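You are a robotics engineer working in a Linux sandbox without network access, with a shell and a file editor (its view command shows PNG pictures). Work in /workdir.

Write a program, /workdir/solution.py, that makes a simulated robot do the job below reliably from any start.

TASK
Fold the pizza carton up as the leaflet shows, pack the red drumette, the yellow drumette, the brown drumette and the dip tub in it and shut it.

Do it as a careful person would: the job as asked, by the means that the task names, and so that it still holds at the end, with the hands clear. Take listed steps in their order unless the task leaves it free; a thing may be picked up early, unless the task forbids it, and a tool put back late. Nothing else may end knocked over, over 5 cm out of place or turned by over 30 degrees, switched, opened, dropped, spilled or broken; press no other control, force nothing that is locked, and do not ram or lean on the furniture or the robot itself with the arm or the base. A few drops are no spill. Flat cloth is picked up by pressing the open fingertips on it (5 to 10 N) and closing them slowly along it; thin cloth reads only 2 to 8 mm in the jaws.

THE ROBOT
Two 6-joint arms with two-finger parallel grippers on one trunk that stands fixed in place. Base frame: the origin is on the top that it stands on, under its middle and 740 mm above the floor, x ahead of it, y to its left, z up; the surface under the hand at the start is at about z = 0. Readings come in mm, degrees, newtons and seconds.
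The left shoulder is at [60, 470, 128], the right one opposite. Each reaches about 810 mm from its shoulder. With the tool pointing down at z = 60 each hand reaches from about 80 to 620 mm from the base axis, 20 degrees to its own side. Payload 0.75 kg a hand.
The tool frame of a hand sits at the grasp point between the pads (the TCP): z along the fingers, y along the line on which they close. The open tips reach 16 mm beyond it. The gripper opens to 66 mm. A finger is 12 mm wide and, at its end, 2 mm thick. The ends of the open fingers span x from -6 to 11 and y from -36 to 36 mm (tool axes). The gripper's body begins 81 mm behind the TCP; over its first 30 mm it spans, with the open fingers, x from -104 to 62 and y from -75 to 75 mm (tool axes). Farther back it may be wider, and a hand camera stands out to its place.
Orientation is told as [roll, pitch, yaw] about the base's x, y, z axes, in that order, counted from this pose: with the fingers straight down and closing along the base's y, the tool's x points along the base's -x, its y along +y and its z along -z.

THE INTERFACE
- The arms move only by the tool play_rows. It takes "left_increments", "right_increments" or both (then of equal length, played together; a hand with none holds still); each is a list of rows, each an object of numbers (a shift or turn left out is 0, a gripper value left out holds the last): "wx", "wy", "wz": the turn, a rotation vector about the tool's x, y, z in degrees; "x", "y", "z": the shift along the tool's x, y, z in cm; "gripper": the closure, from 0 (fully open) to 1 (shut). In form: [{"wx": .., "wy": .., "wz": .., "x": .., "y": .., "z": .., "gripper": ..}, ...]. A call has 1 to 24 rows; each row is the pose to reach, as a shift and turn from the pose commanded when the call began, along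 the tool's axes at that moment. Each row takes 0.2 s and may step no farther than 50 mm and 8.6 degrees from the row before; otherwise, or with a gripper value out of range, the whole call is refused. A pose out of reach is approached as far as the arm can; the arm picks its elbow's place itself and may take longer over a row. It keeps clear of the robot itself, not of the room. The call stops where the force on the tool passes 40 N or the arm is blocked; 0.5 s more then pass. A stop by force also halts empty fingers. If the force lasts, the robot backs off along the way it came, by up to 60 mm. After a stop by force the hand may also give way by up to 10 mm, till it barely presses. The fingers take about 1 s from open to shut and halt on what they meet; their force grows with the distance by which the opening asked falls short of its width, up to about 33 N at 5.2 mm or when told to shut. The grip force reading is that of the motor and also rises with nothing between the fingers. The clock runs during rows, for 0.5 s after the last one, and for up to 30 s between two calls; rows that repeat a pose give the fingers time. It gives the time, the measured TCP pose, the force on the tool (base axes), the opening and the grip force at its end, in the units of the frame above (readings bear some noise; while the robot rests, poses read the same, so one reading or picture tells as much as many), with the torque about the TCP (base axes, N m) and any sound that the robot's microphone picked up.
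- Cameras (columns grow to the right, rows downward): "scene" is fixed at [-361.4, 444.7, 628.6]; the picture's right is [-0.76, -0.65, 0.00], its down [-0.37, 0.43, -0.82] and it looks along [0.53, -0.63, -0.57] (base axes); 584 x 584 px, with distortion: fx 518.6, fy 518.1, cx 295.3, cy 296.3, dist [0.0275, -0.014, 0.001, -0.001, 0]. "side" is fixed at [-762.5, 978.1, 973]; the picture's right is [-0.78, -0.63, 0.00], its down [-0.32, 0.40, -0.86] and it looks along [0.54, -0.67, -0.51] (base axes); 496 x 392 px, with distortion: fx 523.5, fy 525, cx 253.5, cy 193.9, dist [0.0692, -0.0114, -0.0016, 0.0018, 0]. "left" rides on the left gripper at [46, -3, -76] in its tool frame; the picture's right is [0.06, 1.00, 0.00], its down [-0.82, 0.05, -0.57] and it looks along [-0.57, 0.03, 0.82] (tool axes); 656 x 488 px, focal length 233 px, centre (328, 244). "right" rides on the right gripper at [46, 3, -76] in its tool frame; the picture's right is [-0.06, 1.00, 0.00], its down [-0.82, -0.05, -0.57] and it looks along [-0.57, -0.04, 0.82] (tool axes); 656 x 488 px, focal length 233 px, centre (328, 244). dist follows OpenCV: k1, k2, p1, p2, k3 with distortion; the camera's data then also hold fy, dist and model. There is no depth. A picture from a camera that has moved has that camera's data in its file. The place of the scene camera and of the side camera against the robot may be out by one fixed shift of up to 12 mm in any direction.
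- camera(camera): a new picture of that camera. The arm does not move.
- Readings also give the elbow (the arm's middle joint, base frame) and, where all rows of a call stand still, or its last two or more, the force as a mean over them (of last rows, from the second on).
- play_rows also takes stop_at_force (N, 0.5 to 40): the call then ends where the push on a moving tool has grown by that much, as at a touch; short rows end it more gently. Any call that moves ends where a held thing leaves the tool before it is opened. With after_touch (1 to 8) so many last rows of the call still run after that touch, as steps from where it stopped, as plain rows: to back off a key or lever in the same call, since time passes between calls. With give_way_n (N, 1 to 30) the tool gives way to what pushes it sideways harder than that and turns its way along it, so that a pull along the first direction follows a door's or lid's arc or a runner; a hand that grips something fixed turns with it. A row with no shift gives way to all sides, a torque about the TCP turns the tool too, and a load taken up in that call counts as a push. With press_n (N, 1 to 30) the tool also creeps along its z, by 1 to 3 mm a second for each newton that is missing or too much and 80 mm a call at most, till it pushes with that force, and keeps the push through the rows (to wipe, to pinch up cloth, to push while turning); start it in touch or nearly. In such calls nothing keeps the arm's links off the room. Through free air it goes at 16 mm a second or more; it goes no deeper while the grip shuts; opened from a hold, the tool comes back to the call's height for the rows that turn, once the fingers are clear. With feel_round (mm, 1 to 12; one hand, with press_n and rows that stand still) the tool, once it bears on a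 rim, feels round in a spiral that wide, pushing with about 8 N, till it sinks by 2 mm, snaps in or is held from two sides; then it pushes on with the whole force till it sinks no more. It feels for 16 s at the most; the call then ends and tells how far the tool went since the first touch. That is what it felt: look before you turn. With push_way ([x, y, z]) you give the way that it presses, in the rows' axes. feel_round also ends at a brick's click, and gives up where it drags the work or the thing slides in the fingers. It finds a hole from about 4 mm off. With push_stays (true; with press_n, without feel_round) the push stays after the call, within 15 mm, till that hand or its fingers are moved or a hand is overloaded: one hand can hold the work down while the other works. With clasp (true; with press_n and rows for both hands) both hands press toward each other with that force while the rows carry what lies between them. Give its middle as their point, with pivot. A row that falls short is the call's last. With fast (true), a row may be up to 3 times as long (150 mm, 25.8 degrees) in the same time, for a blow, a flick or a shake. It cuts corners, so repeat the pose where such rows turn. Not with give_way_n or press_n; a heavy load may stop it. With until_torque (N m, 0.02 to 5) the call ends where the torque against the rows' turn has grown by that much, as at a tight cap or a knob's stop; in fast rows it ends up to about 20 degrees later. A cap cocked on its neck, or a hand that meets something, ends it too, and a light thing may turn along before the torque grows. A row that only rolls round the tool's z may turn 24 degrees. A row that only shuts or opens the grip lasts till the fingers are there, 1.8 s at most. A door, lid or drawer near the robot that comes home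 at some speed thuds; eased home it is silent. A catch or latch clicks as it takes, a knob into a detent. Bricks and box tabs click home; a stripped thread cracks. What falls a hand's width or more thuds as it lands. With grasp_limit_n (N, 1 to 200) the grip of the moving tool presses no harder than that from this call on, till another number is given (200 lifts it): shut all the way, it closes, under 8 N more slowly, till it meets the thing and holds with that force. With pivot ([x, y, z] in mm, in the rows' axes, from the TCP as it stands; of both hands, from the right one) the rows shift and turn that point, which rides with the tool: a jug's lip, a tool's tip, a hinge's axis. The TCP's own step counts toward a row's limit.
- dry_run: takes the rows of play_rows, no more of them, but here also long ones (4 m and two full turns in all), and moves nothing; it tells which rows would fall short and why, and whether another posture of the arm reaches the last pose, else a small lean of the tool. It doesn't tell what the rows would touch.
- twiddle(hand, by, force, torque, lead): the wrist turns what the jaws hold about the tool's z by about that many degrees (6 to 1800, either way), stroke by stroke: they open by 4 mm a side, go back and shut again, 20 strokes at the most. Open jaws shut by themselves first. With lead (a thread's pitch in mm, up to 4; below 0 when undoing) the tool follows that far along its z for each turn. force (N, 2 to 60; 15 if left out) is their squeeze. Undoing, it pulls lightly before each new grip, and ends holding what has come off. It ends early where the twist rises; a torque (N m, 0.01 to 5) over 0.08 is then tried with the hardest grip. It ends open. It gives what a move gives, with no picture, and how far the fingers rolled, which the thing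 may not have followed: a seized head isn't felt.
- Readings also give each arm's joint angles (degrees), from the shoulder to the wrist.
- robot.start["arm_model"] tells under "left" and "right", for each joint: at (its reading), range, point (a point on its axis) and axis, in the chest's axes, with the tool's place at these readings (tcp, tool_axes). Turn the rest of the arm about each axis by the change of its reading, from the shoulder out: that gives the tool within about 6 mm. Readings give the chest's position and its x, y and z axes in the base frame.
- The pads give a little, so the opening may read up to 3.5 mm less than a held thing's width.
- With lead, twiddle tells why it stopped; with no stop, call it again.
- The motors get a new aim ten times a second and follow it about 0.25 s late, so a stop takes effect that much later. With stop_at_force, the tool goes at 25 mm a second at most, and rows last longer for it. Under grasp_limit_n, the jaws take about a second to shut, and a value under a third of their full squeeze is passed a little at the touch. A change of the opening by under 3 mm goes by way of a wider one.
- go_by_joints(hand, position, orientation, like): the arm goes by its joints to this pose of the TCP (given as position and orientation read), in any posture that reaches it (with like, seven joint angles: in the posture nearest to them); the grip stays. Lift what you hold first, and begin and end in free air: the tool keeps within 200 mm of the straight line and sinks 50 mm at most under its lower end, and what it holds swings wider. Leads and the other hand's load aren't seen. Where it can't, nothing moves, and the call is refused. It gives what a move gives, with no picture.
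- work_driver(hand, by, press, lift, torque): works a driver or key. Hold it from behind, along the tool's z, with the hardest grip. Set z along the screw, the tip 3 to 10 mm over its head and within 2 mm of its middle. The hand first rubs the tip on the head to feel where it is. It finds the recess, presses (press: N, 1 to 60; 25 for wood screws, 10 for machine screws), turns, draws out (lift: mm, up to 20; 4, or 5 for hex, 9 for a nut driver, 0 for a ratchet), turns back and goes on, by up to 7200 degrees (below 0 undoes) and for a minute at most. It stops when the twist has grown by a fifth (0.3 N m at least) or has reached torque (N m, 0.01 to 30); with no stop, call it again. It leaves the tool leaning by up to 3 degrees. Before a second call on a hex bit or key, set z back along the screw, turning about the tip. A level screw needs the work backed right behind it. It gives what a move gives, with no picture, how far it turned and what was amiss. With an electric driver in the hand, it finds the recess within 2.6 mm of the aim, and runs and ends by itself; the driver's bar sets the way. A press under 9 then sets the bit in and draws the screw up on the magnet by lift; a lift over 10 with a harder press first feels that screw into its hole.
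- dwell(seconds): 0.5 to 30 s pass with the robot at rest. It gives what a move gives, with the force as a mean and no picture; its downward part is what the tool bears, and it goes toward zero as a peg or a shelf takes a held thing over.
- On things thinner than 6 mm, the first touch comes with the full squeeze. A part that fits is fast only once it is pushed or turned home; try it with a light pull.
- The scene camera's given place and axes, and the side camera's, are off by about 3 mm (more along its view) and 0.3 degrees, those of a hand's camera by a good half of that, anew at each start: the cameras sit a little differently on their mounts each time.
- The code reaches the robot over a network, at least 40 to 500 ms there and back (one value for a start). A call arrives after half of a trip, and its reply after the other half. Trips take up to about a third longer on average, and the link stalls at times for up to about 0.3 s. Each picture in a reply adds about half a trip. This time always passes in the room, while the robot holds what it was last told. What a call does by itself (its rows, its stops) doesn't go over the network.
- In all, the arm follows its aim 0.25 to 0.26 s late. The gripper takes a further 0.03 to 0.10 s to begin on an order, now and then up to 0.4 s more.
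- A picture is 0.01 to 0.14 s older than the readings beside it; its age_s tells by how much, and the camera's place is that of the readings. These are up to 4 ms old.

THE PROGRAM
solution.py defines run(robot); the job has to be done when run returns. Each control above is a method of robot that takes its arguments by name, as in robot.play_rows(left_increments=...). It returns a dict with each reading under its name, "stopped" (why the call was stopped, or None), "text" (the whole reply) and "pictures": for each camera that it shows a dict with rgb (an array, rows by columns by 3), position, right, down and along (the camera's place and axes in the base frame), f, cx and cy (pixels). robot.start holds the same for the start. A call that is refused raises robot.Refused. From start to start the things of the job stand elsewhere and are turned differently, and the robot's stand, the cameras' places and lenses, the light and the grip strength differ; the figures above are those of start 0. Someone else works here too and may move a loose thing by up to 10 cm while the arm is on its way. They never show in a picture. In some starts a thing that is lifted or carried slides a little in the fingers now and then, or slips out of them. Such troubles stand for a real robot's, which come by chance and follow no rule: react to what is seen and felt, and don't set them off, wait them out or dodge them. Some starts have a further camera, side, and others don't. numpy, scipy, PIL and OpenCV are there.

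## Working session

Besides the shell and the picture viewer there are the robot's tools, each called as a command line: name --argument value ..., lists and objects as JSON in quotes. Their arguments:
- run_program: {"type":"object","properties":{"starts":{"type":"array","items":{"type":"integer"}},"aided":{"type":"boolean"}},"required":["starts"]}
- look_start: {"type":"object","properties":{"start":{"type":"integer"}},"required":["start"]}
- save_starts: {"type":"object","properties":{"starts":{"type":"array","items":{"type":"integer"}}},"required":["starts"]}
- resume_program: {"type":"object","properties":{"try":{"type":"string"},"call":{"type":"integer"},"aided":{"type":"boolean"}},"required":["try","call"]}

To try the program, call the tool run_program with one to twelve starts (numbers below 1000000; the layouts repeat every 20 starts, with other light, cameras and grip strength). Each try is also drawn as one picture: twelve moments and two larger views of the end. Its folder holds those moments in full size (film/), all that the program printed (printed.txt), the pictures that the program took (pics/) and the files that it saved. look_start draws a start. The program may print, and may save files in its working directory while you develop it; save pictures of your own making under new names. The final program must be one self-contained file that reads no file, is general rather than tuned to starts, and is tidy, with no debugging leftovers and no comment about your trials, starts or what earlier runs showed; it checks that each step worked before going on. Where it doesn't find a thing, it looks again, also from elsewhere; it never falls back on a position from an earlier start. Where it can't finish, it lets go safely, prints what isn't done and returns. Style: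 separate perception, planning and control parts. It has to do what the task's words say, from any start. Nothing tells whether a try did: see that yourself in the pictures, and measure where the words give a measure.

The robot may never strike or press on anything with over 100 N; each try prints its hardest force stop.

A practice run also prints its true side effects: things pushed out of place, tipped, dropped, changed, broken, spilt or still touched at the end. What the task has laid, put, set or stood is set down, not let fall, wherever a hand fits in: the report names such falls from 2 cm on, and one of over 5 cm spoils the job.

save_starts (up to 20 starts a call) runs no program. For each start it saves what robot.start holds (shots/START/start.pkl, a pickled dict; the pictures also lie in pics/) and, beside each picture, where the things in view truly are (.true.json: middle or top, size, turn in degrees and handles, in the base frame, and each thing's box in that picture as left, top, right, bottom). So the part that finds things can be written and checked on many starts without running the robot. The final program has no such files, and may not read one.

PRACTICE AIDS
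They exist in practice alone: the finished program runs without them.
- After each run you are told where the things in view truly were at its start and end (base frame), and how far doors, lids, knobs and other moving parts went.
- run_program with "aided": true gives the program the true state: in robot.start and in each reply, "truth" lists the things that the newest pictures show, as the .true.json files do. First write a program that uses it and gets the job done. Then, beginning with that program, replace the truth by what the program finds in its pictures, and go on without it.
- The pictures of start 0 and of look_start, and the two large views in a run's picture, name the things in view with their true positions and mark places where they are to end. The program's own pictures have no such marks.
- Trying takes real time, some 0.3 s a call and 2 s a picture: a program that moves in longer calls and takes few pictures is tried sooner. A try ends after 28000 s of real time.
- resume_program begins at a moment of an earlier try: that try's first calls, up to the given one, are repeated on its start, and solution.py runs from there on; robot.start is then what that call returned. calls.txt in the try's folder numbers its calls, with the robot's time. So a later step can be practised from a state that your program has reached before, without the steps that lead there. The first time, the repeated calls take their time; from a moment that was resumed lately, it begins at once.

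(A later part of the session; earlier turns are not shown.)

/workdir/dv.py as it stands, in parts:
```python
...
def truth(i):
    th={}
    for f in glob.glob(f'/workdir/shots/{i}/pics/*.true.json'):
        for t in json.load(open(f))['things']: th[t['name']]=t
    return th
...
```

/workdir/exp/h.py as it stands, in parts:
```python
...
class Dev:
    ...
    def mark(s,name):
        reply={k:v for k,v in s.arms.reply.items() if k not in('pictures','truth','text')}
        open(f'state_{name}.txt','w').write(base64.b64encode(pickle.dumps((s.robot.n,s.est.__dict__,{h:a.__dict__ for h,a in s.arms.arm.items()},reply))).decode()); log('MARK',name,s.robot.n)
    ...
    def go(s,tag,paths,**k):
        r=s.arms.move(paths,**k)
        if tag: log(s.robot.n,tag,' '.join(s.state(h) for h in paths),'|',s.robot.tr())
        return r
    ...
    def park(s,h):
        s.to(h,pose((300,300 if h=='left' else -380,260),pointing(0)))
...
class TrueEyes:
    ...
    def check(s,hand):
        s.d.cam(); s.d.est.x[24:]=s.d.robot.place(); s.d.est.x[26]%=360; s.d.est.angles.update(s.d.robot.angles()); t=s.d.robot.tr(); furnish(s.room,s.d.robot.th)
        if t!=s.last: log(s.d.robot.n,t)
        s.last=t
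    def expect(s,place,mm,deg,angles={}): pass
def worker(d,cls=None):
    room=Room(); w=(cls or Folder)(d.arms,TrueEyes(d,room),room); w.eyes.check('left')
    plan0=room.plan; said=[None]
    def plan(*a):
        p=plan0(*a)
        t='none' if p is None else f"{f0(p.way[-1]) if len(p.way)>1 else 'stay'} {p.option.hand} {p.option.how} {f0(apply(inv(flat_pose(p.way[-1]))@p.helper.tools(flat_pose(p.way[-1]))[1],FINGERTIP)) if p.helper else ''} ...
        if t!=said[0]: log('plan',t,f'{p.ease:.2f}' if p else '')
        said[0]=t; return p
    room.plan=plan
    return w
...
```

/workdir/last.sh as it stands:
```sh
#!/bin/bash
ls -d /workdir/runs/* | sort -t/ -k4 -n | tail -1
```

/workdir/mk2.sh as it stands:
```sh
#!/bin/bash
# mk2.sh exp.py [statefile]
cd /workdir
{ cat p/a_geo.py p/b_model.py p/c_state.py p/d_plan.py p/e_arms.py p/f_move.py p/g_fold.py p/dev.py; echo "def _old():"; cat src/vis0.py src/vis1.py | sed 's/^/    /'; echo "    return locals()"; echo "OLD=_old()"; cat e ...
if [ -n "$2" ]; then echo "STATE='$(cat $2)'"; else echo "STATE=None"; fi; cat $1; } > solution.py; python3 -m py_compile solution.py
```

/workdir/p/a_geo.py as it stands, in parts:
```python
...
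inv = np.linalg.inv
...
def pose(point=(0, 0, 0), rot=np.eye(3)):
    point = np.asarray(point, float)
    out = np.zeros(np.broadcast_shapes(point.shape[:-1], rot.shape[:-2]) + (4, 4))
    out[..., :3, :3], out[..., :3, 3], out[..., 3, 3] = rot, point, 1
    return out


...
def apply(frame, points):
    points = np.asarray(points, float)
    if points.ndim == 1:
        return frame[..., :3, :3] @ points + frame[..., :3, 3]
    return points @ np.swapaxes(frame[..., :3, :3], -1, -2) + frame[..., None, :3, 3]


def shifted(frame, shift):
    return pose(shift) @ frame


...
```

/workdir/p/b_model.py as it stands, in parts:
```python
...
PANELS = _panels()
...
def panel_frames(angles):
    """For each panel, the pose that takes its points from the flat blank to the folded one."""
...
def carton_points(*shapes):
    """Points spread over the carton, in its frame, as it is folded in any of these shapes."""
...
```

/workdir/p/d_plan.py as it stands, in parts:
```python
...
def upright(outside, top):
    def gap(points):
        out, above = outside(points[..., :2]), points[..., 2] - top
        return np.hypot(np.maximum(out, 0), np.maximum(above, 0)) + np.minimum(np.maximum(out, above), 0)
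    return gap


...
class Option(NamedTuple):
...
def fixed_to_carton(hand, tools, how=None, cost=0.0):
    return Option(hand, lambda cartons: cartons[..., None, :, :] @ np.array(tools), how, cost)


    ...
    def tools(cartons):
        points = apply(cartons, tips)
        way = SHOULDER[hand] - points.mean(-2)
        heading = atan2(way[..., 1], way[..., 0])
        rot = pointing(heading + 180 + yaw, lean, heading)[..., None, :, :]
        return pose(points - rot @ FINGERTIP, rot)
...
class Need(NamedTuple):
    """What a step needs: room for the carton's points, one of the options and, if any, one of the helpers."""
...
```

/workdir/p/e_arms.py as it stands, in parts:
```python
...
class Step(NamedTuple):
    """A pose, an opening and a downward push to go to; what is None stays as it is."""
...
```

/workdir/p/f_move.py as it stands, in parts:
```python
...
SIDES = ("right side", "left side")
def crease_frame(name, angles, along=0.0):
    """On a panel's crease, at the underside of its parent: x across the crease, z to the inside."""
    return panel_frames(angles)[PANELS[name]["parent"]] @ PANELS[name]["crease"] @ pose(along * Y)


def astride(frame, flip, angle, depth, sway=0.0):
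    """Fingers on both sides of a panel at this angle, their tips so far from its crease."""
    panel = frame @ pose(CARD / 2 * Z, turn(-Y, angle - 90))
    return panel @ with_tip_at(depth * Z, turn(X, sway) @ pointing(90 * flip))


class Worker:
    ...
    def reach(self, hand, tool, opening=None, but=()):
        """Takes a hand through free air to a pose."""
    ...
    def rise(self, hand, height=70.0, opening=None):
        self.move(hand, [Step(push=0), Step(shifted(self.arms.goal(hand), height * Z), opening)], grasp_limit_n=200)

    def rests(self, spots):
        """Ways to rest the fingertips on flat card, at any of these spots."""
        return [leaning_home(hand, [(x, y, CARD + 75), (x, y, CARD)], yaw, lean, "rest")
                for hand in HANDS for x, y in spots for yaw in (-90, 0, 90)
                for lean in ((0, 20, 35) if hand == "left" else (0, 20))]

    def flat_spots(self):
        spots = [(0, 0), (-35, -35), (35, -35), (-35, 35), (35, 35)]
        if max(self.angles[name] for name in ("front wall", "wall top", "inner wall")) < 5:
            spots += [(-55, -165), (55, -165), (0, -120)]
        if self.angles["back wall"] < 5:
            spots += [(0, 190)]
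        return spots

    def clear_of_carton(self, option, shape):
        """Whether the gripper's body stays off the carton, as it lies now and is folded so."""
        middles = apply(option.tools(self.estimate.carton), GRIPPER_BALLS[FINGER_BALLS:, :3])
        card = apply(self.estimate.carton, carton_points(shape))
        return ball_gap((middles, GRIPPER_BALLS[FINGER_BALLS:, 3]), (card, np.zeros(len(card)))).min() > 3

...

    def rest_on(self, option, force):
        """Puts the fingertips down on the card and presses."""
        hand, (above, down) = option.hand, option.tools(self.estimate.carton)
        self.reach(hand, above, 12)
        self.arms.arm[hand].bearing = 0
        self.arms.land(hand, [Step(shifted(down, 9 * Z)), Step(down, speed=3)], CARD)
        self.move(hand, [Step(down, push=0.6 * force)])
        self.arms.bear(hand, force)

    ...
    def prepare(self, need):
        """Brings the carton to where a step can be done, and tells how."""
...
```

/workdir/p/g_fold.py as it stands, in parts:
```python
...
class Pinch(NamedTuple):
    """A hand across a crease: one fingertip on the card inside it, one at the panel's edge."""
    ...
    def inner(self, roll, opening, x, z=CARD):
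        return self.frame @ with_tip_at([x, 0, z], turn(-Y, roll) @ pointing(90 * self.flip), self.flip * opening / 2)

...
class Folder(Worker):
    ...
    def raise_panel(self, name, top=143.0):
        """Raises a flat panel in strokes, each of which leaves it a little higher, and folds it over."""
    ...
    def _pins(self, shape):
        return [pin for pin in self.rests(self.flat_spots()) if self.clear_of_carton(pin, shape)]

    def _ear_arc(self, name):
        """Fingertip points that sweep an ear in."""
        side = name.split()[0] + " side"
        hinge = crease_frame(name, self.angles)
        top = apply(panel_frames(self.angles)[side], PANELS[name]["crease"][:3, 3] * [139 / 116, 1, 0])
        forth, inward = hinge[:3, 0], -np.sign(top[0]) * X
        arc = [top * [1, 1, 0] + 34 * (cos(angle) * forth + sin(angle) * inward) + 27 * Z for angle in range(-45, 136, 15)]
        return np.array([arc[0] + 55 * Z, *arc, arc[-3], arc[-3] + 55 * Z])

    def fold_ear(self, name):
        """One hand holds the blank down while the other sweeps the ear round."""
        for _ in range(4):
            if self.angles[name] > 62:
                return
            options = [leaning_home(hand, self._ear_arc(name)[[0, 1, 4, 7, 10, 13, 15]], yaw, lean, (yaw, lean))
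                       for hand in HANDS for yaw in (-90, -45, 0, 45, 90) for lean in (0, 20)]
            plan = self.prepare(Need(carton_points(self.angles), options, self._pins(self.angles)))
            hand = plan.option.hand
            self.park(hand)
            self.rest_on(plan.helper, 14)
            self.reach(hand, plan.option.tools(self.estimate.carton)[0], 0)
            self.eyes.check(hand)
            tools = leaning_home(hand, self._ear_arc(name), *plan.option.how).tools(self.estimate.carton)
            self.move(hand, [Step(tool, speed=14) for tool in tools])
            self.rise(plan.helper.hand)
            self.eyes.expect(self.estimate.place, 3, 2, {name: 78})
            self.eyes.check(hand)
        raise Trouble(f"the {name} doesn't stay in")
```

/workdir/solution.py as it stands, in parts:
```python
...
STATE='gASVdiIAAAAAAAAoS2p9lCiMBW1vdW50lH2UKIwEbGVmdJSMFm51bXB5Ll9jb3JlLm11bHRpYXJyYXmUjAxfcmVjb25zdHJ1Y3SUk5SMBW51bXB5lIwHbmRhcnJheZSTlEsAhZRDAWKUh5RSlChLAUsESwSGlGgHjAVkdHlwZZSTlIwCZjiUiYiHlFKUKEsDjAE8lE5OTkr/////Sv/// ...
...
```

resume_program --try "041_start3" --call 106 --aided true

```text
start 3: the program crashed; ended at 386 s after 70 calls; force stops 0; side effects: none; picture: runs/042_start3/film.png
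truly, at the start (base frame, mm): pizza carton middle [135.0, -239.0, 2.0], turned 179.0 degrees; red drumette middle [171.0, 93.0, 18.0], turned 101.0 degrees; pizza carton inside top [135.0, -241.0, 3.0], turned 179.0 degrees; yellow drumette middle [231.0, 108.0, 19.0], turned -77.0 degrees; brown drumette middle [290.0, 124.0, 18.0], turned 109.0 degrees; dip tub middle [333.0, -114.0, 17.0], turned -118.0 degrees; oblong dish middle [231.0, 108.0, 6.0], turned 105.0 degrees; pizza carton left front ear middle [252.0, -128.0, 2.0], turned to -0.0 degrees (shut 90.0, open 0.0); pizza carton inner wall middle [137.0, -74.0, 2.0], turned to 0.0 degrees (shut 90.0, open 0.0); pizza carton wall top middle [136.0, -101.0, 2.0], turned to -0.0 degrees (shut 90.0, open 0.0); pizza carton front wall middle [136.0, -129.0, 2.0], turned to -0.0 degrees (shut 90.0, open 0.0); pizza carton left side middle [251.0, -240.0, 2.0], turned to 0.0 degrees (shut 90.0, open 0.0); leaflet middle [551.0, -169.0, 133.0], turned -110.0 degrees; pizza carton left back ear middle [249.0, -351.0, 2.0], turned to 0.0 degrees (shut 90.0, open 0.0); pizza carton right front ear middle [21.0, -126.0, 2.0], turned to -0.0 degrees (shut 90.0, open 0.0); pizza carton back wall middle [134.0, -350.0, 2.0], turned to -0.0 degrees (shut 90.0, open 0.0)
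truly, at the end (base frame, mm): pizza carton middle [211.0, -223.0, 2.0], turned -162.0 degrees; red drumette middle [171.0, 93.0, 18.0], turned 101.0 degrees; pizza carton inside top [212.0, -224.0, 3.0], turned -162.0 degrees; yellow drumette middle [231.0, 108.0, 19.0], turned -77.0 degrees; brown drumette middle [290.0, 124.0, 18.0], turned 109.0 degrees; dip tub middle [333.0, -114.0, 17.0], turned -118.0 degrees; pizza carton right front ear middle [107.0, -159.0, 37.0], turned to 72.7 degrees (shut 90.0, open 0.0); pizza carton left front ear middle [273.0, -85.0, 24.0], turned to 0.1 degrees (shut 90.0, open 0.0); pizza carton inner wall middle [161.0, -65.0, 2.0], turned to 0.2 degrees (shut 90.0, open 0.0); pizza carton wall top middle [170.0, -91.0, 2.0], turned to -0.1 degrees (shut 90.0, open 0.0); pizza carton right side middle [112.0, -254.0, 22.0], turned to 58.8 degrees (shut 90.0, open 0.0); pizza carton front wall middle [178.0, -117.0, 2.0], turned to -0.0 degrees (shut 90.0, open 0.0); oblong dish middle [231.0, 108.0, 6.0], turned 105.0 degrees; pizza carton left side middle [307.0, -193.0, 24.0], turned to 69.3 degrees (shut 90.0, open 0.0); pizza carton right back ear middle [146.0, -359.0, 22.0], turned to 1.0 degrees (shut 90.0, open 0.0); pizza carton back wall middle [245.0, -328.0, 2.0], turned to 0.0 degrees (shut 90.0, open 0.0)
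truly, parts that move: pizza carton left front ear turns from 90 (shut) to 0 (open) degrees: -0 at the start, -0 to 0.3 on the way, 0.1 at the end; pizza carton inner wall turns from 90 (shut) to 0 (open) degrees: 0 at the start, 0 to 0.9 on the way, 0.2 at the end; pizza carton wall top turns from 90 (shut) to 0 (open) degrees: -0 at the start, -0.1 to 0.5 on the way, -0.1 at the end; pizza carton front wall turns from 90 (shut) to 0 (open) degrees: -0 at the start, -1.7 to 0.3 on the way, -0 at the end; pizza carton left side turns from 90 (shut) to 0 (open) degrees: 0 at the start, 0 to 132.5 on the way, 69.3 at the end; pizza carton left back ear turns from 90 (shut) to 0 (open) degrees: 0 at the start, -0.3 to 0.1 on the way, -0.3 at the end; pizza carton right front ear turns from 90 (shut) to 0 (open) degrees: -0 at the start, -0.1 to 73.4 on the way, 72.7 at the end; pizza carton back wall turns from 90 (shut) to 0 (open) degrees: -0 at the start, -0.2 to 0.4 on the way, 0 at the end
Traceback (most recent call last):
  File "solution.py", line 1296, in run
    for n in('right front ear','left front ear'): w.fold_ear(n)
                                                  ~~~~~~~~~~^^^
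  File "solution.py", line 1032, in fold_ear
    raise Trouble(f"the {name} doesn't stay in")
<run_path>.Trouble: the right front ear doesn't stay in
```

```bash
cd /workdir && cat $(./last.sh)/log.txt
```

```text
107 C[98 -213 2] y180 LS70 RS69
plan [128 -228 170] right (45, 20) [-55 -165 3] 1.00
114 C[128 -228 2] y170 LS70 RS69
plan stay right (45, 20) [-55 -165 3] 1.00
124 C[141 -232 2] y175 LS70 RS70 RFE10
plan [141 -217 175] right (45, 20) [-55 -165 3] 1.00
131 C[142 -218 2] y174 LS70 RS70 RFE10
plan stay right (45, 20) [-55 -165 3] 1.00
142 C[174 -229 2] y185 LS69 RS70 RFE20
plan [174 -214 175] right (45, 20) [-55 -165 3] 1.00
149 C[175 -213 2] y176 LS69 RS70 RFE20
plan stay right (-90, 20) [-55 -165 3] 1.00
159 C[210 -224 2] y188 LS69 RS70 RFE47
plan [210 -224 198] right (90, 0) [-55 -165 3] 1.00
166 C[211 -223 2] y197 LS69 RS70 RFE46
plan stay right (90, 0) [-55 -165 3] 0.99
176 C[211 -223 2] y198 LS69 RS59 RFE73
```

```bash
cd /workdir && python3 - <<'E'
s=open('p/f_move.py').read()
s=s.replace("self.reach(hand, above, 12)","self.reach(hand, above, spread)").replace("def rest_on(self, option, force):","def rest_on(self, option, force, spread=12):")
open('p/f_move.py','w').write(s)
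s=open('p/g_fold.py').read()
s=s.replace("self.rests(self.flat_spots()) if self.clear_of_carton(pin, shape)","self.rests([(0, 0), (-40, -45), (40, -45), (-40, 45), (40, 45)]) if self.clear_of_carton(pin, shape)")
s=s.replace("self.rest_on(plan.helper, 14)","self.rest_on(plan.helper, 22)")
open('p/g_fold.py','w').write(s)
E
cat > exp/g4.py <<'E'
def run(robot):
    d=Dev(robot,STATE); w=worker(d)
    mv=w.move
    def move(h,steps,**k):
        if len(steps)!=16: return mv(h,steps,**k)
        mv(h,steps[:3])
        for i in range(3,15,2): d.go('s',{h:steps[i:i+2]})
        mv(h,steps[15:])
    w.move=move
    for n in('right front ear','left front ear'): w.fold_ear(n)
    d.mark('ears')
E
./mk2.sh exp/g4.py runs/041_start3/state_sides.txt
```

```text
(no output)
```

resume_program --try "041_start3" --call 106 --aided true

```text
start 3: the program ran to its end; ended at 297 s after 69 calls; force stops 0; side effects: wb dish was pushed out of place; picture: runs/043_start3/film.png
truly, at the start (base frame, mm): pizza carton middle [135.0, -239.0, 2.0], turned 179.0 degrees; red drumette middle [171.0, 93.0, 18.0], turned 101.0 degrees; pizza carton inside top [135.0, -241.0, 3.0], turned 179.0 degrees; yellow drumette middle [231.0, 108.0, 19.0], turned -77.0 degrees; brown drumette middle [290.0, 124.0, 18.0], turned 109.0 degrees; dip tub middle [333.0, -114.0, 17.0], turned -118.0 degrees; oblong dish middle [231.0, 108.0, 6.0], turned 105.0 degrees; pizza carton left front ear middle [252.0, -128.0, 2.0], turned to -0.0 degrees (shut 90.0, open 0.0); pizza carton inner wall middle [137.0, -74.0, 2.0], turned to 0.0 degrees (shut 90.0, open 0.0); pizza carton wall top middle [136.0, -101.0, 2.0], turned to -0.0 degrees (shut 90.0, open 0.0); pizza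 carton front wall middle [136.0, -129.0, 2.0], turned to -0.0 degrees (shut 90.0, open 0.0); pizza carton left side middle [251.0, -240.0, 2.0], turned to 0.0 degrees (shut 90.0, open 0.0); leaflet middle [551.0, -169.0, 133.0], turned -110.0 degrees; pizza carton left back ear middle [249.0, -351.0, 2.0], turned to 0.0 degrees (shut 90.0, open 0.0); pizza carton right front ear middle [21.0, -126.0, 2.0], turned to -0.0 degrees (shut 90.0, open 0.0); pizza carton back wall middle [134.0, -350.0, 2.0], turned to -0.0 degrees (shut 90.0, open 0.0)
truly, at the end (base frame, mm): pizza carton middle [167.0, -115.0, 2.0], turned 158.0 degrees; red drumette middle [190.0, 161.0, 18.0], turned 82.0 degrees; pizza carton inside top [167.0, -117.0, 3.0], turned 158.0 degrees; yellow drumette middle [252.0, 156.0, 19.0], turned -96.0 degrees; brown drumette middle [313.0, 152.0, 18.0], turned 90.0 degrees; dip tub middle [333.0, -114.0, 17.0], turned -118.0 degrees; pizza carton left front ear middle [276.0, -60.0, 36.0], turned to 71.3 degrees (shut 90.0, open 0.0); pizza carton right side middle [71.0, -76.0, 22.0], turned to 59.3 degrees (shut 90.0, open 0.0); pizza carton left side middle [263.0, -154.0, 23.0], turned to 60.7 degrees (shut 90.0, open 0.0); pizza carton right back ear middle [29.0, -178.0, 22.0], turned to -0.3 degrees (shut 90.0, open 0.0); pizza carton back wall middle [125.0, -218.0, 2.0], turned to 0.0 degrees (shut 90.0, open 0.0); pizza carton front wall middle [209.0, -13.0, 2.0], turned to 0.0 degrees (shut 90.0, open 0.0); pizza carton wall top middle [220.0, 13.0, 2.0], turned to -0.0 degrees (shut 90.0, open 0.0); pizza carton inner wall middle [230.0, 38.0, 2.0], turned to -0.0 degrees (shut 90.0, open 0.0); pizza carton right front ear middle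 [128.0, 0.0, 36.0], turned to 73.4 degrees (shut 90.0, open 0.0); pizza carton left back ear middle [221.0, -256.0, 22.0], turned to -0.3 degrees (shut 90.0, open 0.0)
truly, parts that move: pizza carton left front ear turns from 90 (shut) to 0 (open) degrees: -0 at the start, -0 to 136.9 on the way, 71.3 at the end; pizza carton inner wall turns from 90 (shut) to 0 (open) degrees: 0 at the start, 0 to 0 on the way, -0 at the end; pizza carton wall top turns from 90 (shut) to 0 (open) degrees: -0 at the start, -0 to -0 on the way, -0 at the end; pizza carton front wall turns from 90 (shut) to 0 (open) degrees: -0 at the start, -0 to 0.3 on the way, 0 at the end; pizza carton left side turns from 90 (shut) to 0 (open) degrees: 0 at the start, 0 to 91.9 on the way, 60.7 at the end; pizza carton left back ear turns from 90 (shut) to 0 (open) degrees: 0 at the start, -0.3 to 0 on the way, -0.3 at the end; pizza carton right front ear turns from 90 (shut) to 0 (open) degrees: -0 at the start, -0.1 to 139.7 on the way, 73.4 at the end; pizza carton back wall turns from 90 (shut) to 0 (open) degrees: -0 at the start, -0.1 to 0.3 on the way, 0 at the end
```

```bash
cd /workdir && cat $(./last.sh)/log.txt
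```

```text
107 C[98 -213 2] y180 LS70 RS69
plan [173 -92 160] left (90, 0) [-40 45 3] 0.95
114 C[156 -198 2] y170 LS70 RS69
plan [171 -94 160] left (90, 0) [-40 45 3] 0.98
120 C[166 -100 2] y164 LS70 RS69
plan stay left (90, 20) [-40 45 3] 0.56
128 s L[111 -115 29] e[1 2 2] F[3 -4 3] o0.0 g21 | C[165 -100 1] y164 LS70 RS73 RFE7
129 s L[94 -113 28] e[1 -0 1] F[3 -5 2] o0.0 g20 | C[165 -100 1] y164 LS70 RS88 RFE18
130 s L[80 -101 27] e[-0 -1 -0] F[3 -5 1] o0.0 g21 | C[165 -100 1] y164 LS70 RS88 RFE50
131 s L[75 -86 27] e[-1 -2 0] F[2 -6 1] o0.0 g20 | C[165 -100 1] y164 LS70 RS86 RFE110
132 s L[79 -68 27] e[-2 -2 0] F[1 -5 0] o0.0 g21 | C[165 -100 1] y164 LS70 RS61 RFE140
133 s L[77 -75 26] e[-0 -0 -1] F[-2 4 -0] o0.0 g21 | C[165 -100 2] y164 LS70 RS60 RFE124
136 C[165 -101 2] y164 LS70 RS59 RFE74
plan stay left (45, 0) [40 45 3] 1.00
148 s L[-112 -117 28] e[-2 0 1] F[-8 8 0] o0.0 g21 | C[165 -101 2] y164 LS77 RS59 LFE7 RFE74
149 s L[-97 -117 29] e[-5 -4 2] F[-8 3 0] o0.0 g20 | C[165 -101 1] y164 LS90 RS59 LFE14 RFE74
150 s L[-84 -104 29] e[-4 -4 2] F[4 -7 1] o0.0 g21 | C[165 -101 2] y164 LS91 RS59 LFE57 RFE74
151 s L[-82 -91 29] e[-7 -8 2] F[6 -13 3] o0.0 g21 | C[165 -103 1] y163 LS90 RS59 LFE88 RFE74
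152 s L[-92 -79 30] e[-11 -12 3] F[5 -16 3] o0.0 g21 | C[167 -110 1] y159 LS89 RS59 LFE93 RFE74
153 s L[-82 -77 28] e[-6 -3 1] F[-7 6 0] o0.0 g21 | C[168 -112 1] y158 LS92 RS59 LFE90 RFE74
156 C[168 -111 2] y158 LS70 RS59 LFE48 RFE74
plan stay left (0, 20) [40 45 3] 1.00
165 C[167 -113 2] y158 LS70 RS59 LFE48 RFE74
167 s L[-109 -117 25] e[0 -0 -2] F[-6 5 -1] o0.0 g22 | C[167 -114 2] y158 LS70 RS59 LFE48 RFE74
168 s L[-92 -113 26] e[0 -1 -1] F[-5 5 -1] o0.0 g21 | C[167 -114 2] y158 LS70 RS59 LFE54 RFE74
169 s L[-81 -101 27] e[-1 -1 -0] F[2 -3 -1] o0.0 g20 | C[167 -114 2] y158 LS74 RS59 LFE79 RFE74
170 s L[-77 -84 27] e[-1 -1 0] F[3 -5 0] o0.0 g21 | C[167 -114 1] y158 LS75 RS59 LFE108 RFE74
171 s L[-80 -67 28] e[-0 -1 1] F[4 -5 0] o0.0 g20 | C[167 -114 1] y158 LS63 RS59 LFE137 RFE73
172 s L[-77 -75 26] e[-1 -0 -1] F[-5 4 -1] o0.0 g21 | C[167 -114 1] y158 LS61 RS59 LFE121 RFE73
175 C[167 -115 2] y158 LS61 RS59 LFE71 RFE73
MARK ears 175
```

```bash
cd /workdir
python3 - <<'E'
s=open('p/g_fold.py').read()
a=s.index('    def _ear_arc'); b=s.index('    def fold_ear')
s=s[:a]+'''    def _ear_arc(self, name):
        """Fingertip points that sweep an ear in. They follow the ear with its side a little short of upright."""
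        side = name.split()[0] + " side"
        crease = PANELS[name]["crease"]
        touched = (crease[:3, 3] + 43 * crease[:3, 0]) * [132 / 116, 1, 0]

        def tip(angle, off):
            return apply(panel_frames({side: 77, name: angle})[name], touched - off * Z) - 20 * Z

        arc = [tip(0, 30)] + [tip(angle, 8) for angle in range(0, 151, 15)]
        return np.array([arc[0] + 55 * Z, *arc, arc[-3], arc[-5], tip(70, 14), tip(70, 14) + 55 * Z])

'''+s[b:]
s=s.replace("[[0, 1, 4, 7, 10, 13, 15]]","[[0, 1, 5, 8, 12, 16]]")
s=s.rstrip()+'''

    def _front_roll(self, flip):
        """Poses and openings with which one finger rolls the front wall up and the inner wall over it."""
        frame = crease_frame("front wall", {})
        pinch, way = Pinch(frame, flip), []
        start = self.angles["front wall"], self.angles["wall top"], self.angles["inner wall"]

        def add(angles, off, roll, opening):
            shape = dict(zip(("front wall", "wall top", "inner wall"), angles))
            x, _, z = apply(inv(frame) @ panel_frames(shape)["inner wall"], [0, -170, -off])
            way.append((pinch.inner(roll, opening, x, z), opening))

        add(start, 22, -30, 0)
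        way.insert(0, (shifted(way[0][0], 60 * Z), 0))
        add(start, 2, -30, 0)
        for angles, roll, opening in (((15, 12, 82), -30, 0), ((35, 18, 88), -26, 0), ((55, 18, 88), -20, 12),
                                      ((75, 14, 85), -12, 30), ((91, 12, 80), -4, 46), ((92, 35, 82), 0, 44)):
            if angles[0] > start[0] + 8:
                add(angles, 2, roll, opening)
        way += [(pinch.inner(0, 40, -32, 30), 40), (pinch.inner(0, 34, -28, 22), 34)]
        return way

    def roll_front(self):
        """One hand holds the bottom down; the other stands the front wall up and locks the inner wall behind it."""
        options = [fixed_to_carton(hand, [tool for tool, _ in self._front_roll(flip)], flip)
                   for hand in HANDS for flip in (1, -1)]
        shapes = [self.angles, {**self.angles, "front wall": 45}, {**self.angles, "front wall": 90}]
        plan = self.prepare(Need(carton_points(*shapes), options, self._pins(self.angles)))
        hand, flip = plan.option.hand, plan.option.how
        self.park(hand)
        self.rest_on(plan.helper, 24)
        self.reach(hand, plan.option.tools(self.estimate.carton)[0], 0)
        self.eyes.check(hand)
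        steps = [Step(self.estimate.carton @ tool, opening, speed=8) for tool, opening in self._front_roll(flip)]
        self.move(hand, steps)
        wall = self.estimate.carton @ crease_frame("front wall", {}) @ pose(-3.3 * X)
        self.move(hand, [Step(astride(wall, flip, 90, 16), 8, speed=3), Step(opening=0), Step(), Step()], grasp_limit_n=200)
        self.move(hand, [Step(opening=30), Step(astride(wall, flip, 90, 90))])
        self.rise(plan.helper.hand)
        self.eyes.expect(self.estimate.place, 4, 2, {name: 90 for name in (
            "front wall", "wall top", "inner wall", "left front ear", "right front ear", *SIDES)})
        self.eyes.check(hand)

'''
open('p/g_fold.py','w').write(s)
s=open('exp/h.py').read()
s=s.replace("w.eyes.check('left')","d.robot.th={**TH.get('t',{}),**d.robot.th}; w.eyes.check('left')")
s+='''
def trace(d,w,test,n=1):
    mv=w.move
    def move(h,steps,**k):
        if not test(steps): return mv(h,steps,**k)
        for i in range(0,len(steps),n):
            r=d.go('s',{h:steps[i:i+n]},**k)
            if r: return r
    w.move=move
'''
open('exp/h.py','w').write(s)
import dv
open('exp/th3.py','w').write('TH={"t":'+repr({k:v for k,v in dv.truth(3).items() if k in('leaflet','oblong dish','dip tub')})+'}\n')
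E
sed -i 's#cat exp/h.py#cat exp/h.py exp/th3.py#' mk2.sh
cat > exp/g4.py <<'E'
def run(robot):
    d=Dev(robot,STATE); w=worker(d)
    for n in('right front ear','left front ear'): w.fold_ear(n)
    d.mark('ears')
    w.raise_panel('inner wall'); d.mark('iw')
    trace(d,w,lambda s:len(s)>8 or len(s)==4 and s[0].speed==3)
    w.roll_front(); d.mark('front')
E
./mk2.sh exp/g4.py runs/041_start3/state_sides.txt
```

```text
(no output)
```

resume_program --try "041_start3" --call 106 --aided true

```text
start 3: the program crashed; ended at 465 s after 81 calls; force stops 0; side effects: none; picture: runs/044_start3/film.png
truly, at the start (base frame, mm): pizza carton middle [135.0, -239.0, 2.0], turned 179.0 degrees; red drumette middle [171.0, 93.0, 18.0], turned 101.0 degrees; pizza carton inside top [135.0, -241.0, 3.0], turned 179.0 degrees; yellow drumette middle [231.0, 108.0, 19.0], turned -77.0 degrees; brown drumette middle [290.0, 124.0, 18.0], turned 109.0 degrees; dip tub middle [333.0, -114.0, 17.0], turned -118.0 degrees; oblong dish middle [231.0, 108.0, 6.0], turned 105.0 degrees; pizza carton left front ear middle [252.0, -128.0, 2.0], turned to -0.0 degrees (shut 90.0, open 0.0); pizza carton inner wall middle [137.0, -74.0, 2.0], turned to 0.0 degrees (shut 90.0, open 0.0); pizza carton wall top middle [136.0, -101.0, 2.0], turned to -0.0 degrees (shut 90.0, open 0.0); pizza carton front wall middle [136.0, -129.0, 2.0], turned to -0.0 degrees (shut 90.0, open 0.0); pizza carton left side middle [251.0, -240.0, 2.0], turned to 0.0 degrees (shut 90.0, open 0.0); leaflet middle [551.0, -169.0, 133.0], turned -110.0 degrees; pizza carton left back ear middle [249.0, -351.0, 2.0], turned to 0.0 degrees (shut 90.0, open 0.0); pizza carton right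 front ear middle [21.0, -126.0, 2.0], turned to -0.0 degrees (shut 90.0, open 0.0); pizza carton back wall middle [134.0, -350.0, 2.0], turned to -0.0 degrees (shut 90.0, open 0.0)
truly, at the end (base frame, mm): pizza carton middle [217.0, -203.0, 2.0], turned -144.0 degrees; red drumette middle [171.0, 93.0, 18.0], turned 101.0 degrees; pizza carton inside top [218.0, -205.0, 3.0], turned -144.0 degrees; yellow drumette middle [231.0, 108.0, 19.0], turned -77.0 degrees; brown drumette middle [290.0, 124.0, 18.0], turned 109.0 degrees; dip tub middle [333.0, -114.0, 17.0], turned -118.0 degrees; pizza carton right front ear middle [74.0, -168.0, 26.0], turned to 10.6 degrees (shut 90.0, open 0.0); pizza carton front wall middle [152.0, -114.0, 2.0], turned to 0.1 degrees (shut 90.0, open 0.0); pizza carton left front ear middle [232.0, -54.0, 24.0], turned to 0.0 degrees (shut 90.0, open 0.0); pizza carton left side middle [298.0, -145.0, 24.0], turned to 68.8 degrees (shut 90.0, open 0.0); pizza carton wall top middle [136.0, -91.0, 2.0], turned to 1.2 degrees (shut 90.0, open 0.0); pizza carton inner wall middle [120.0, -70.0, 3.0], turned to 1.1 degrees (shut 90.0, open 0.0); pizza carton right side middle [136.0, -262.0, 24.0], turned to 69.5 degrees (shut 90.0, open 0.0); pizza carton back wall middle [281.0, -293.0, 2.0], turned to -0.0 degrees (shut 90.0, open 0.0); pizza carton left back ear middle [362.0, -234.0, 24.0], turned to -0.3 degrees (shut 90.0, open 0.0); pizza carton right back ear middle [200.0, -351.0, 24.0], turned to -0.4 degrees (shut 90.0, open 0.0)
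truly, parts that move: pizza carton left front ear turns from 90 (shut) to 0 (open) degrees: -0 at the start, -0 to -0 on the way, 0 at the end; pizza carton inner wall turns from 90 (shut) to 0 (open) degrees: 0 at the start, 0 to 1.4 on the way, 1.1 at the end; pizza carton wall top turns from 90 (shut) to 0 (open) degrees: -0 at the start, -0.1 to 1.3 on the way, 1.2 at the end; pizza carton front wall turns from 90 (shut) to 0 (open) degrees: -0 at the start, -0 to 0.3 on the way, 0.1 at the end; pizza carton left side turns from 90 (shut) to 0 (open) degrees: 0 at the start, 0 to 77.4 on the way, 68.8 at the end; pizza carton left back ear turns from 90 (shut) to 0 (open) degrees: 0 at the start, -0.3 to 0 on the way, -0.3 at the end; pizza carton right front ear turns from 90 (shut) to 0 (open) degrees: -0 at the start, -0.1 to 18 on the way, 10.6 at the end; pizza carton back wall turns from 90 (shut) to 0 (open) degrees: -0 at the start, -0.1 to 0.2 on the way, -0 at the end
Traceback (most recent call last):
  File "solution.py", line 1351, in run
    for n in('right front ear','left front ear'): w.fold_ear(n)
                                                  ~~~~~~~~~~^^^
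  File "solution.py", line 1035, in fold_ear
    raise Trouble(f"the {name} doesn't stay in")
<run_path>.Trouble: the right front ear doesn't stay in
```

```bash
cd /workdir && cat $(./last.sh)/log.txt
```

```text
107 C[98 -213 2] y180 LS70 RS69
plan [188 -182 200] right (90, 20) [-40 45 3] 0.70
114 C[187 -184 2] y200 LS70 RS69
plan stay right (90, 20) [-40 45 3] 0.70
124 C[186 -182 2] y200 LS70 RS69
128 C[198 -173 2] y193 LS70 RS70 RFE6
plan [183 -203 203] right (90, 20) [-40 -45 3] 0.41
135 C[183 -200 2] y204 LS69 RS70 RFE6
plan [168 -200 204] right (90, 20) [-40 -45 3] 0.46
141 C[170 -201 2] y203 LS69 RS70 RFE6
plan stay right (90, 20) [-40 -45 3] 0.44
149 C[169 -201 2] y203 LS69 RS70 RFE6
153 C[183 -201 2] y205 LS69 RS70 RFE5
plan [168 -200 205] right (90, 20) [-40 -45 3] 0.46
160 C[170 -202 2] y204 LS69 RS70 RFE5
plan stay right (90, 20) [-40 -45 3] 0.43
172 C[182 -200 2] y203 LS69 RS69 RFE7
187 C[217 -203 2] y216 LS69 RS70 RFE11
```

```bash
cd /workdir && sed -n 115,190p runs/044_start3/calls.txt | awk '{printf "%s %s %s; ", $1,$2,$4}' && ls runs/044_start3/pics | head -40
```

```text
115 211.4 play_rows; 116 216.0 play_rows; 117 218.2 play_rows; 118 219.3 play_rows; 119 220.5 play_rows; 120 221.5 play_rows; 121 222.6 play_rows; 122 228.7 play_rows; 123 232.8 play_rows; 124 232.9 camera; 125 238.5 play_rows; 126 239.7 play_rows; 127 241.6 play_rows; 128 241.7 camera; 129 262.0 play_rows; 130 265.0 play_rows; 131 265.2 camera; 132 268.5 play_rows; 133 270.1 play_rows; 134 272.8 play_rows; 135 272.9 camera; 136 287.4 play_rows; 137 287.5 camera; 138 291.0 play_rows; 139 292.3 play_rows; 140 294.9 play_rows; 141 295.1 camera; 142 314.2 play_rows; 143 318.0 play_rows; 144 320.4 play_rows; 145 321.5 play_rows; 146 322.5 play_rows; 147 328.5 play_rows; 148 331.8 play_rows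; 149 331.9 camera; 150 337.5 play_rows; 151 338.7 play_rows; 152 340.6 play_rows; 153 340.7 camera; 154 358.8 play_rows; 155 362.4 play_rows; 156 362.5 camera; 157 366.0 play_rows; 158 367.3 play_rows; 159 370.4 play_rows; 160 370.4 camera; 161 390.0 play_rows; 162 394.0 play_rows; 163 396.3 play_rows; 164 397.3 play_rows; 165 398.4 play_rows; 166 404.4 play_rows; 167 408.4 play_rows; 168 408.6 camera; 169 414.2 play_rows; 170 415.4 play_rows; 171 417.2 play_rows; 172 417.3 camera; 173 434.2 play_rows; 174 438.3 play_rows; 175 439.1 play_rows; 176 441.4 play_rows; 177 442.4 play_rows; 178 443.4 play_rows; 179 444.5 play_rows; 180 445.5 play_rows; 181 451.8 play_rows; 182 455.8 play_rows; 183 455.9 camera; 184 461.7 play_rows; 185 462.9 play_rows; 186 464.7 play_rows; 187 464.8 camera; 134_scene.json
134_scene.png
135_scene.json
135_scene.png
139_scene.json
139_scene.png
143_scene.json
143_scene.png
155_scene.json
155_scene.png
159_scene.json
159_scene.png
163_scene.json
163_scene.png
167_scene.json
167_scene.png
170_scene.json
170_scene.png
174_scene.json
174_scene.png
184_scene.json
184_scene.png
188_scene.json
188_scene.png
192_scene.json
192_scene.png
196_scene.json
196_scene.png
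205_scene.json
205_scene.png
209_scene.json
209_scene.png
221_scene.json
221_scene.png
225_scene.json
225_scene.png
```

View /workdir/runs/044_start3/film.png

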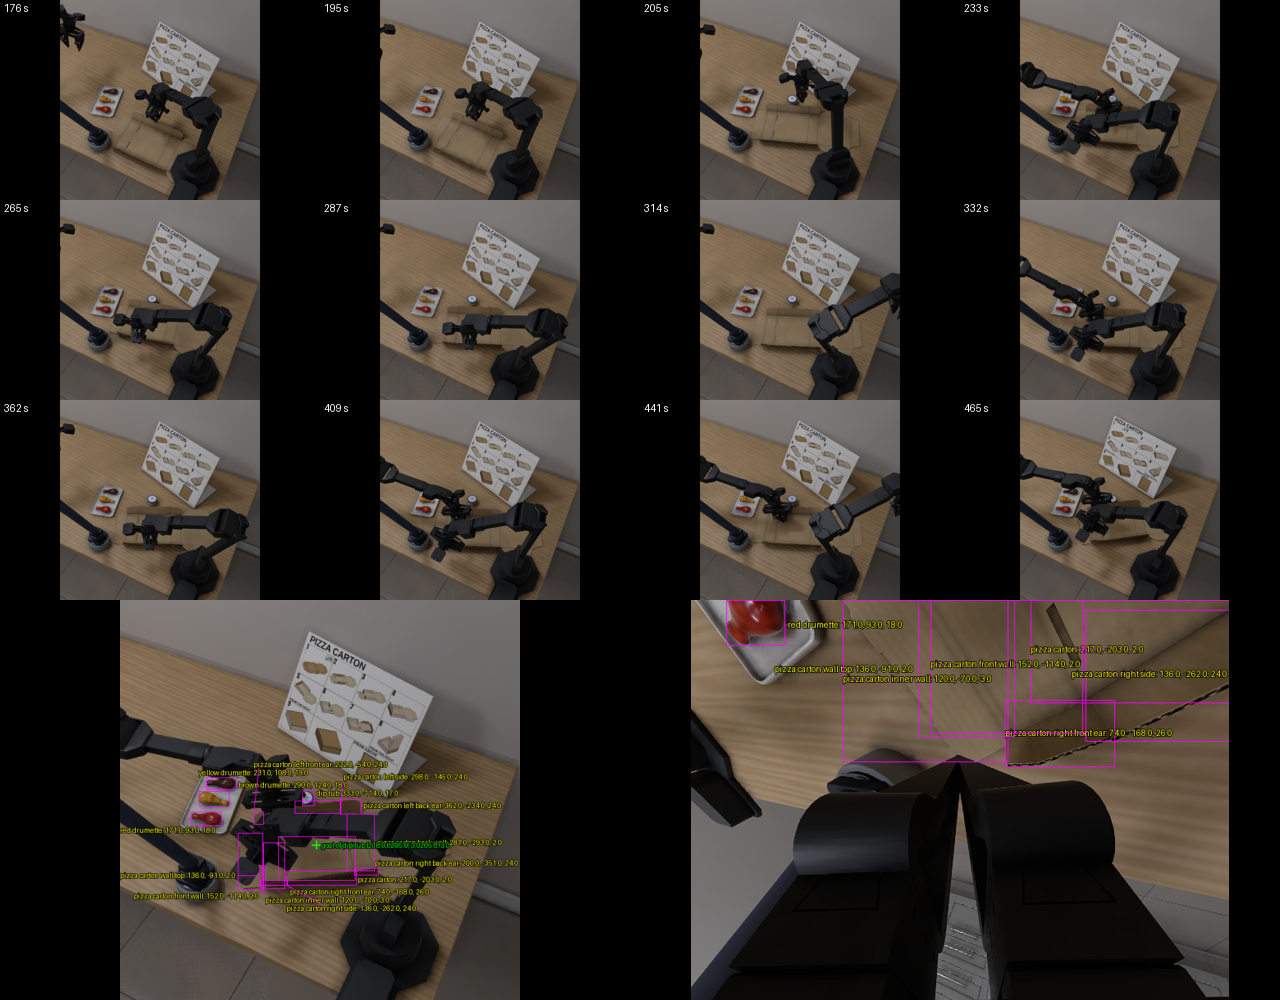

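```bash
cd /workdir && wc -l p/*.py exp/h.py exp/g4.py src/vis*.py
```

```text
   88 p/a_geo.py
  173 p/b_model.py
   75 p/c_state.py
  249 p/d_plan.py
   36 p/dev.py
  169 p/e_arms.py
  125 p/f_move.py
  199 p/g_fold.py
   80 exp/h.py
    7 exp/g4.py
   25 src/vis0.py
  124 src/vis1.py
 1350 total
```

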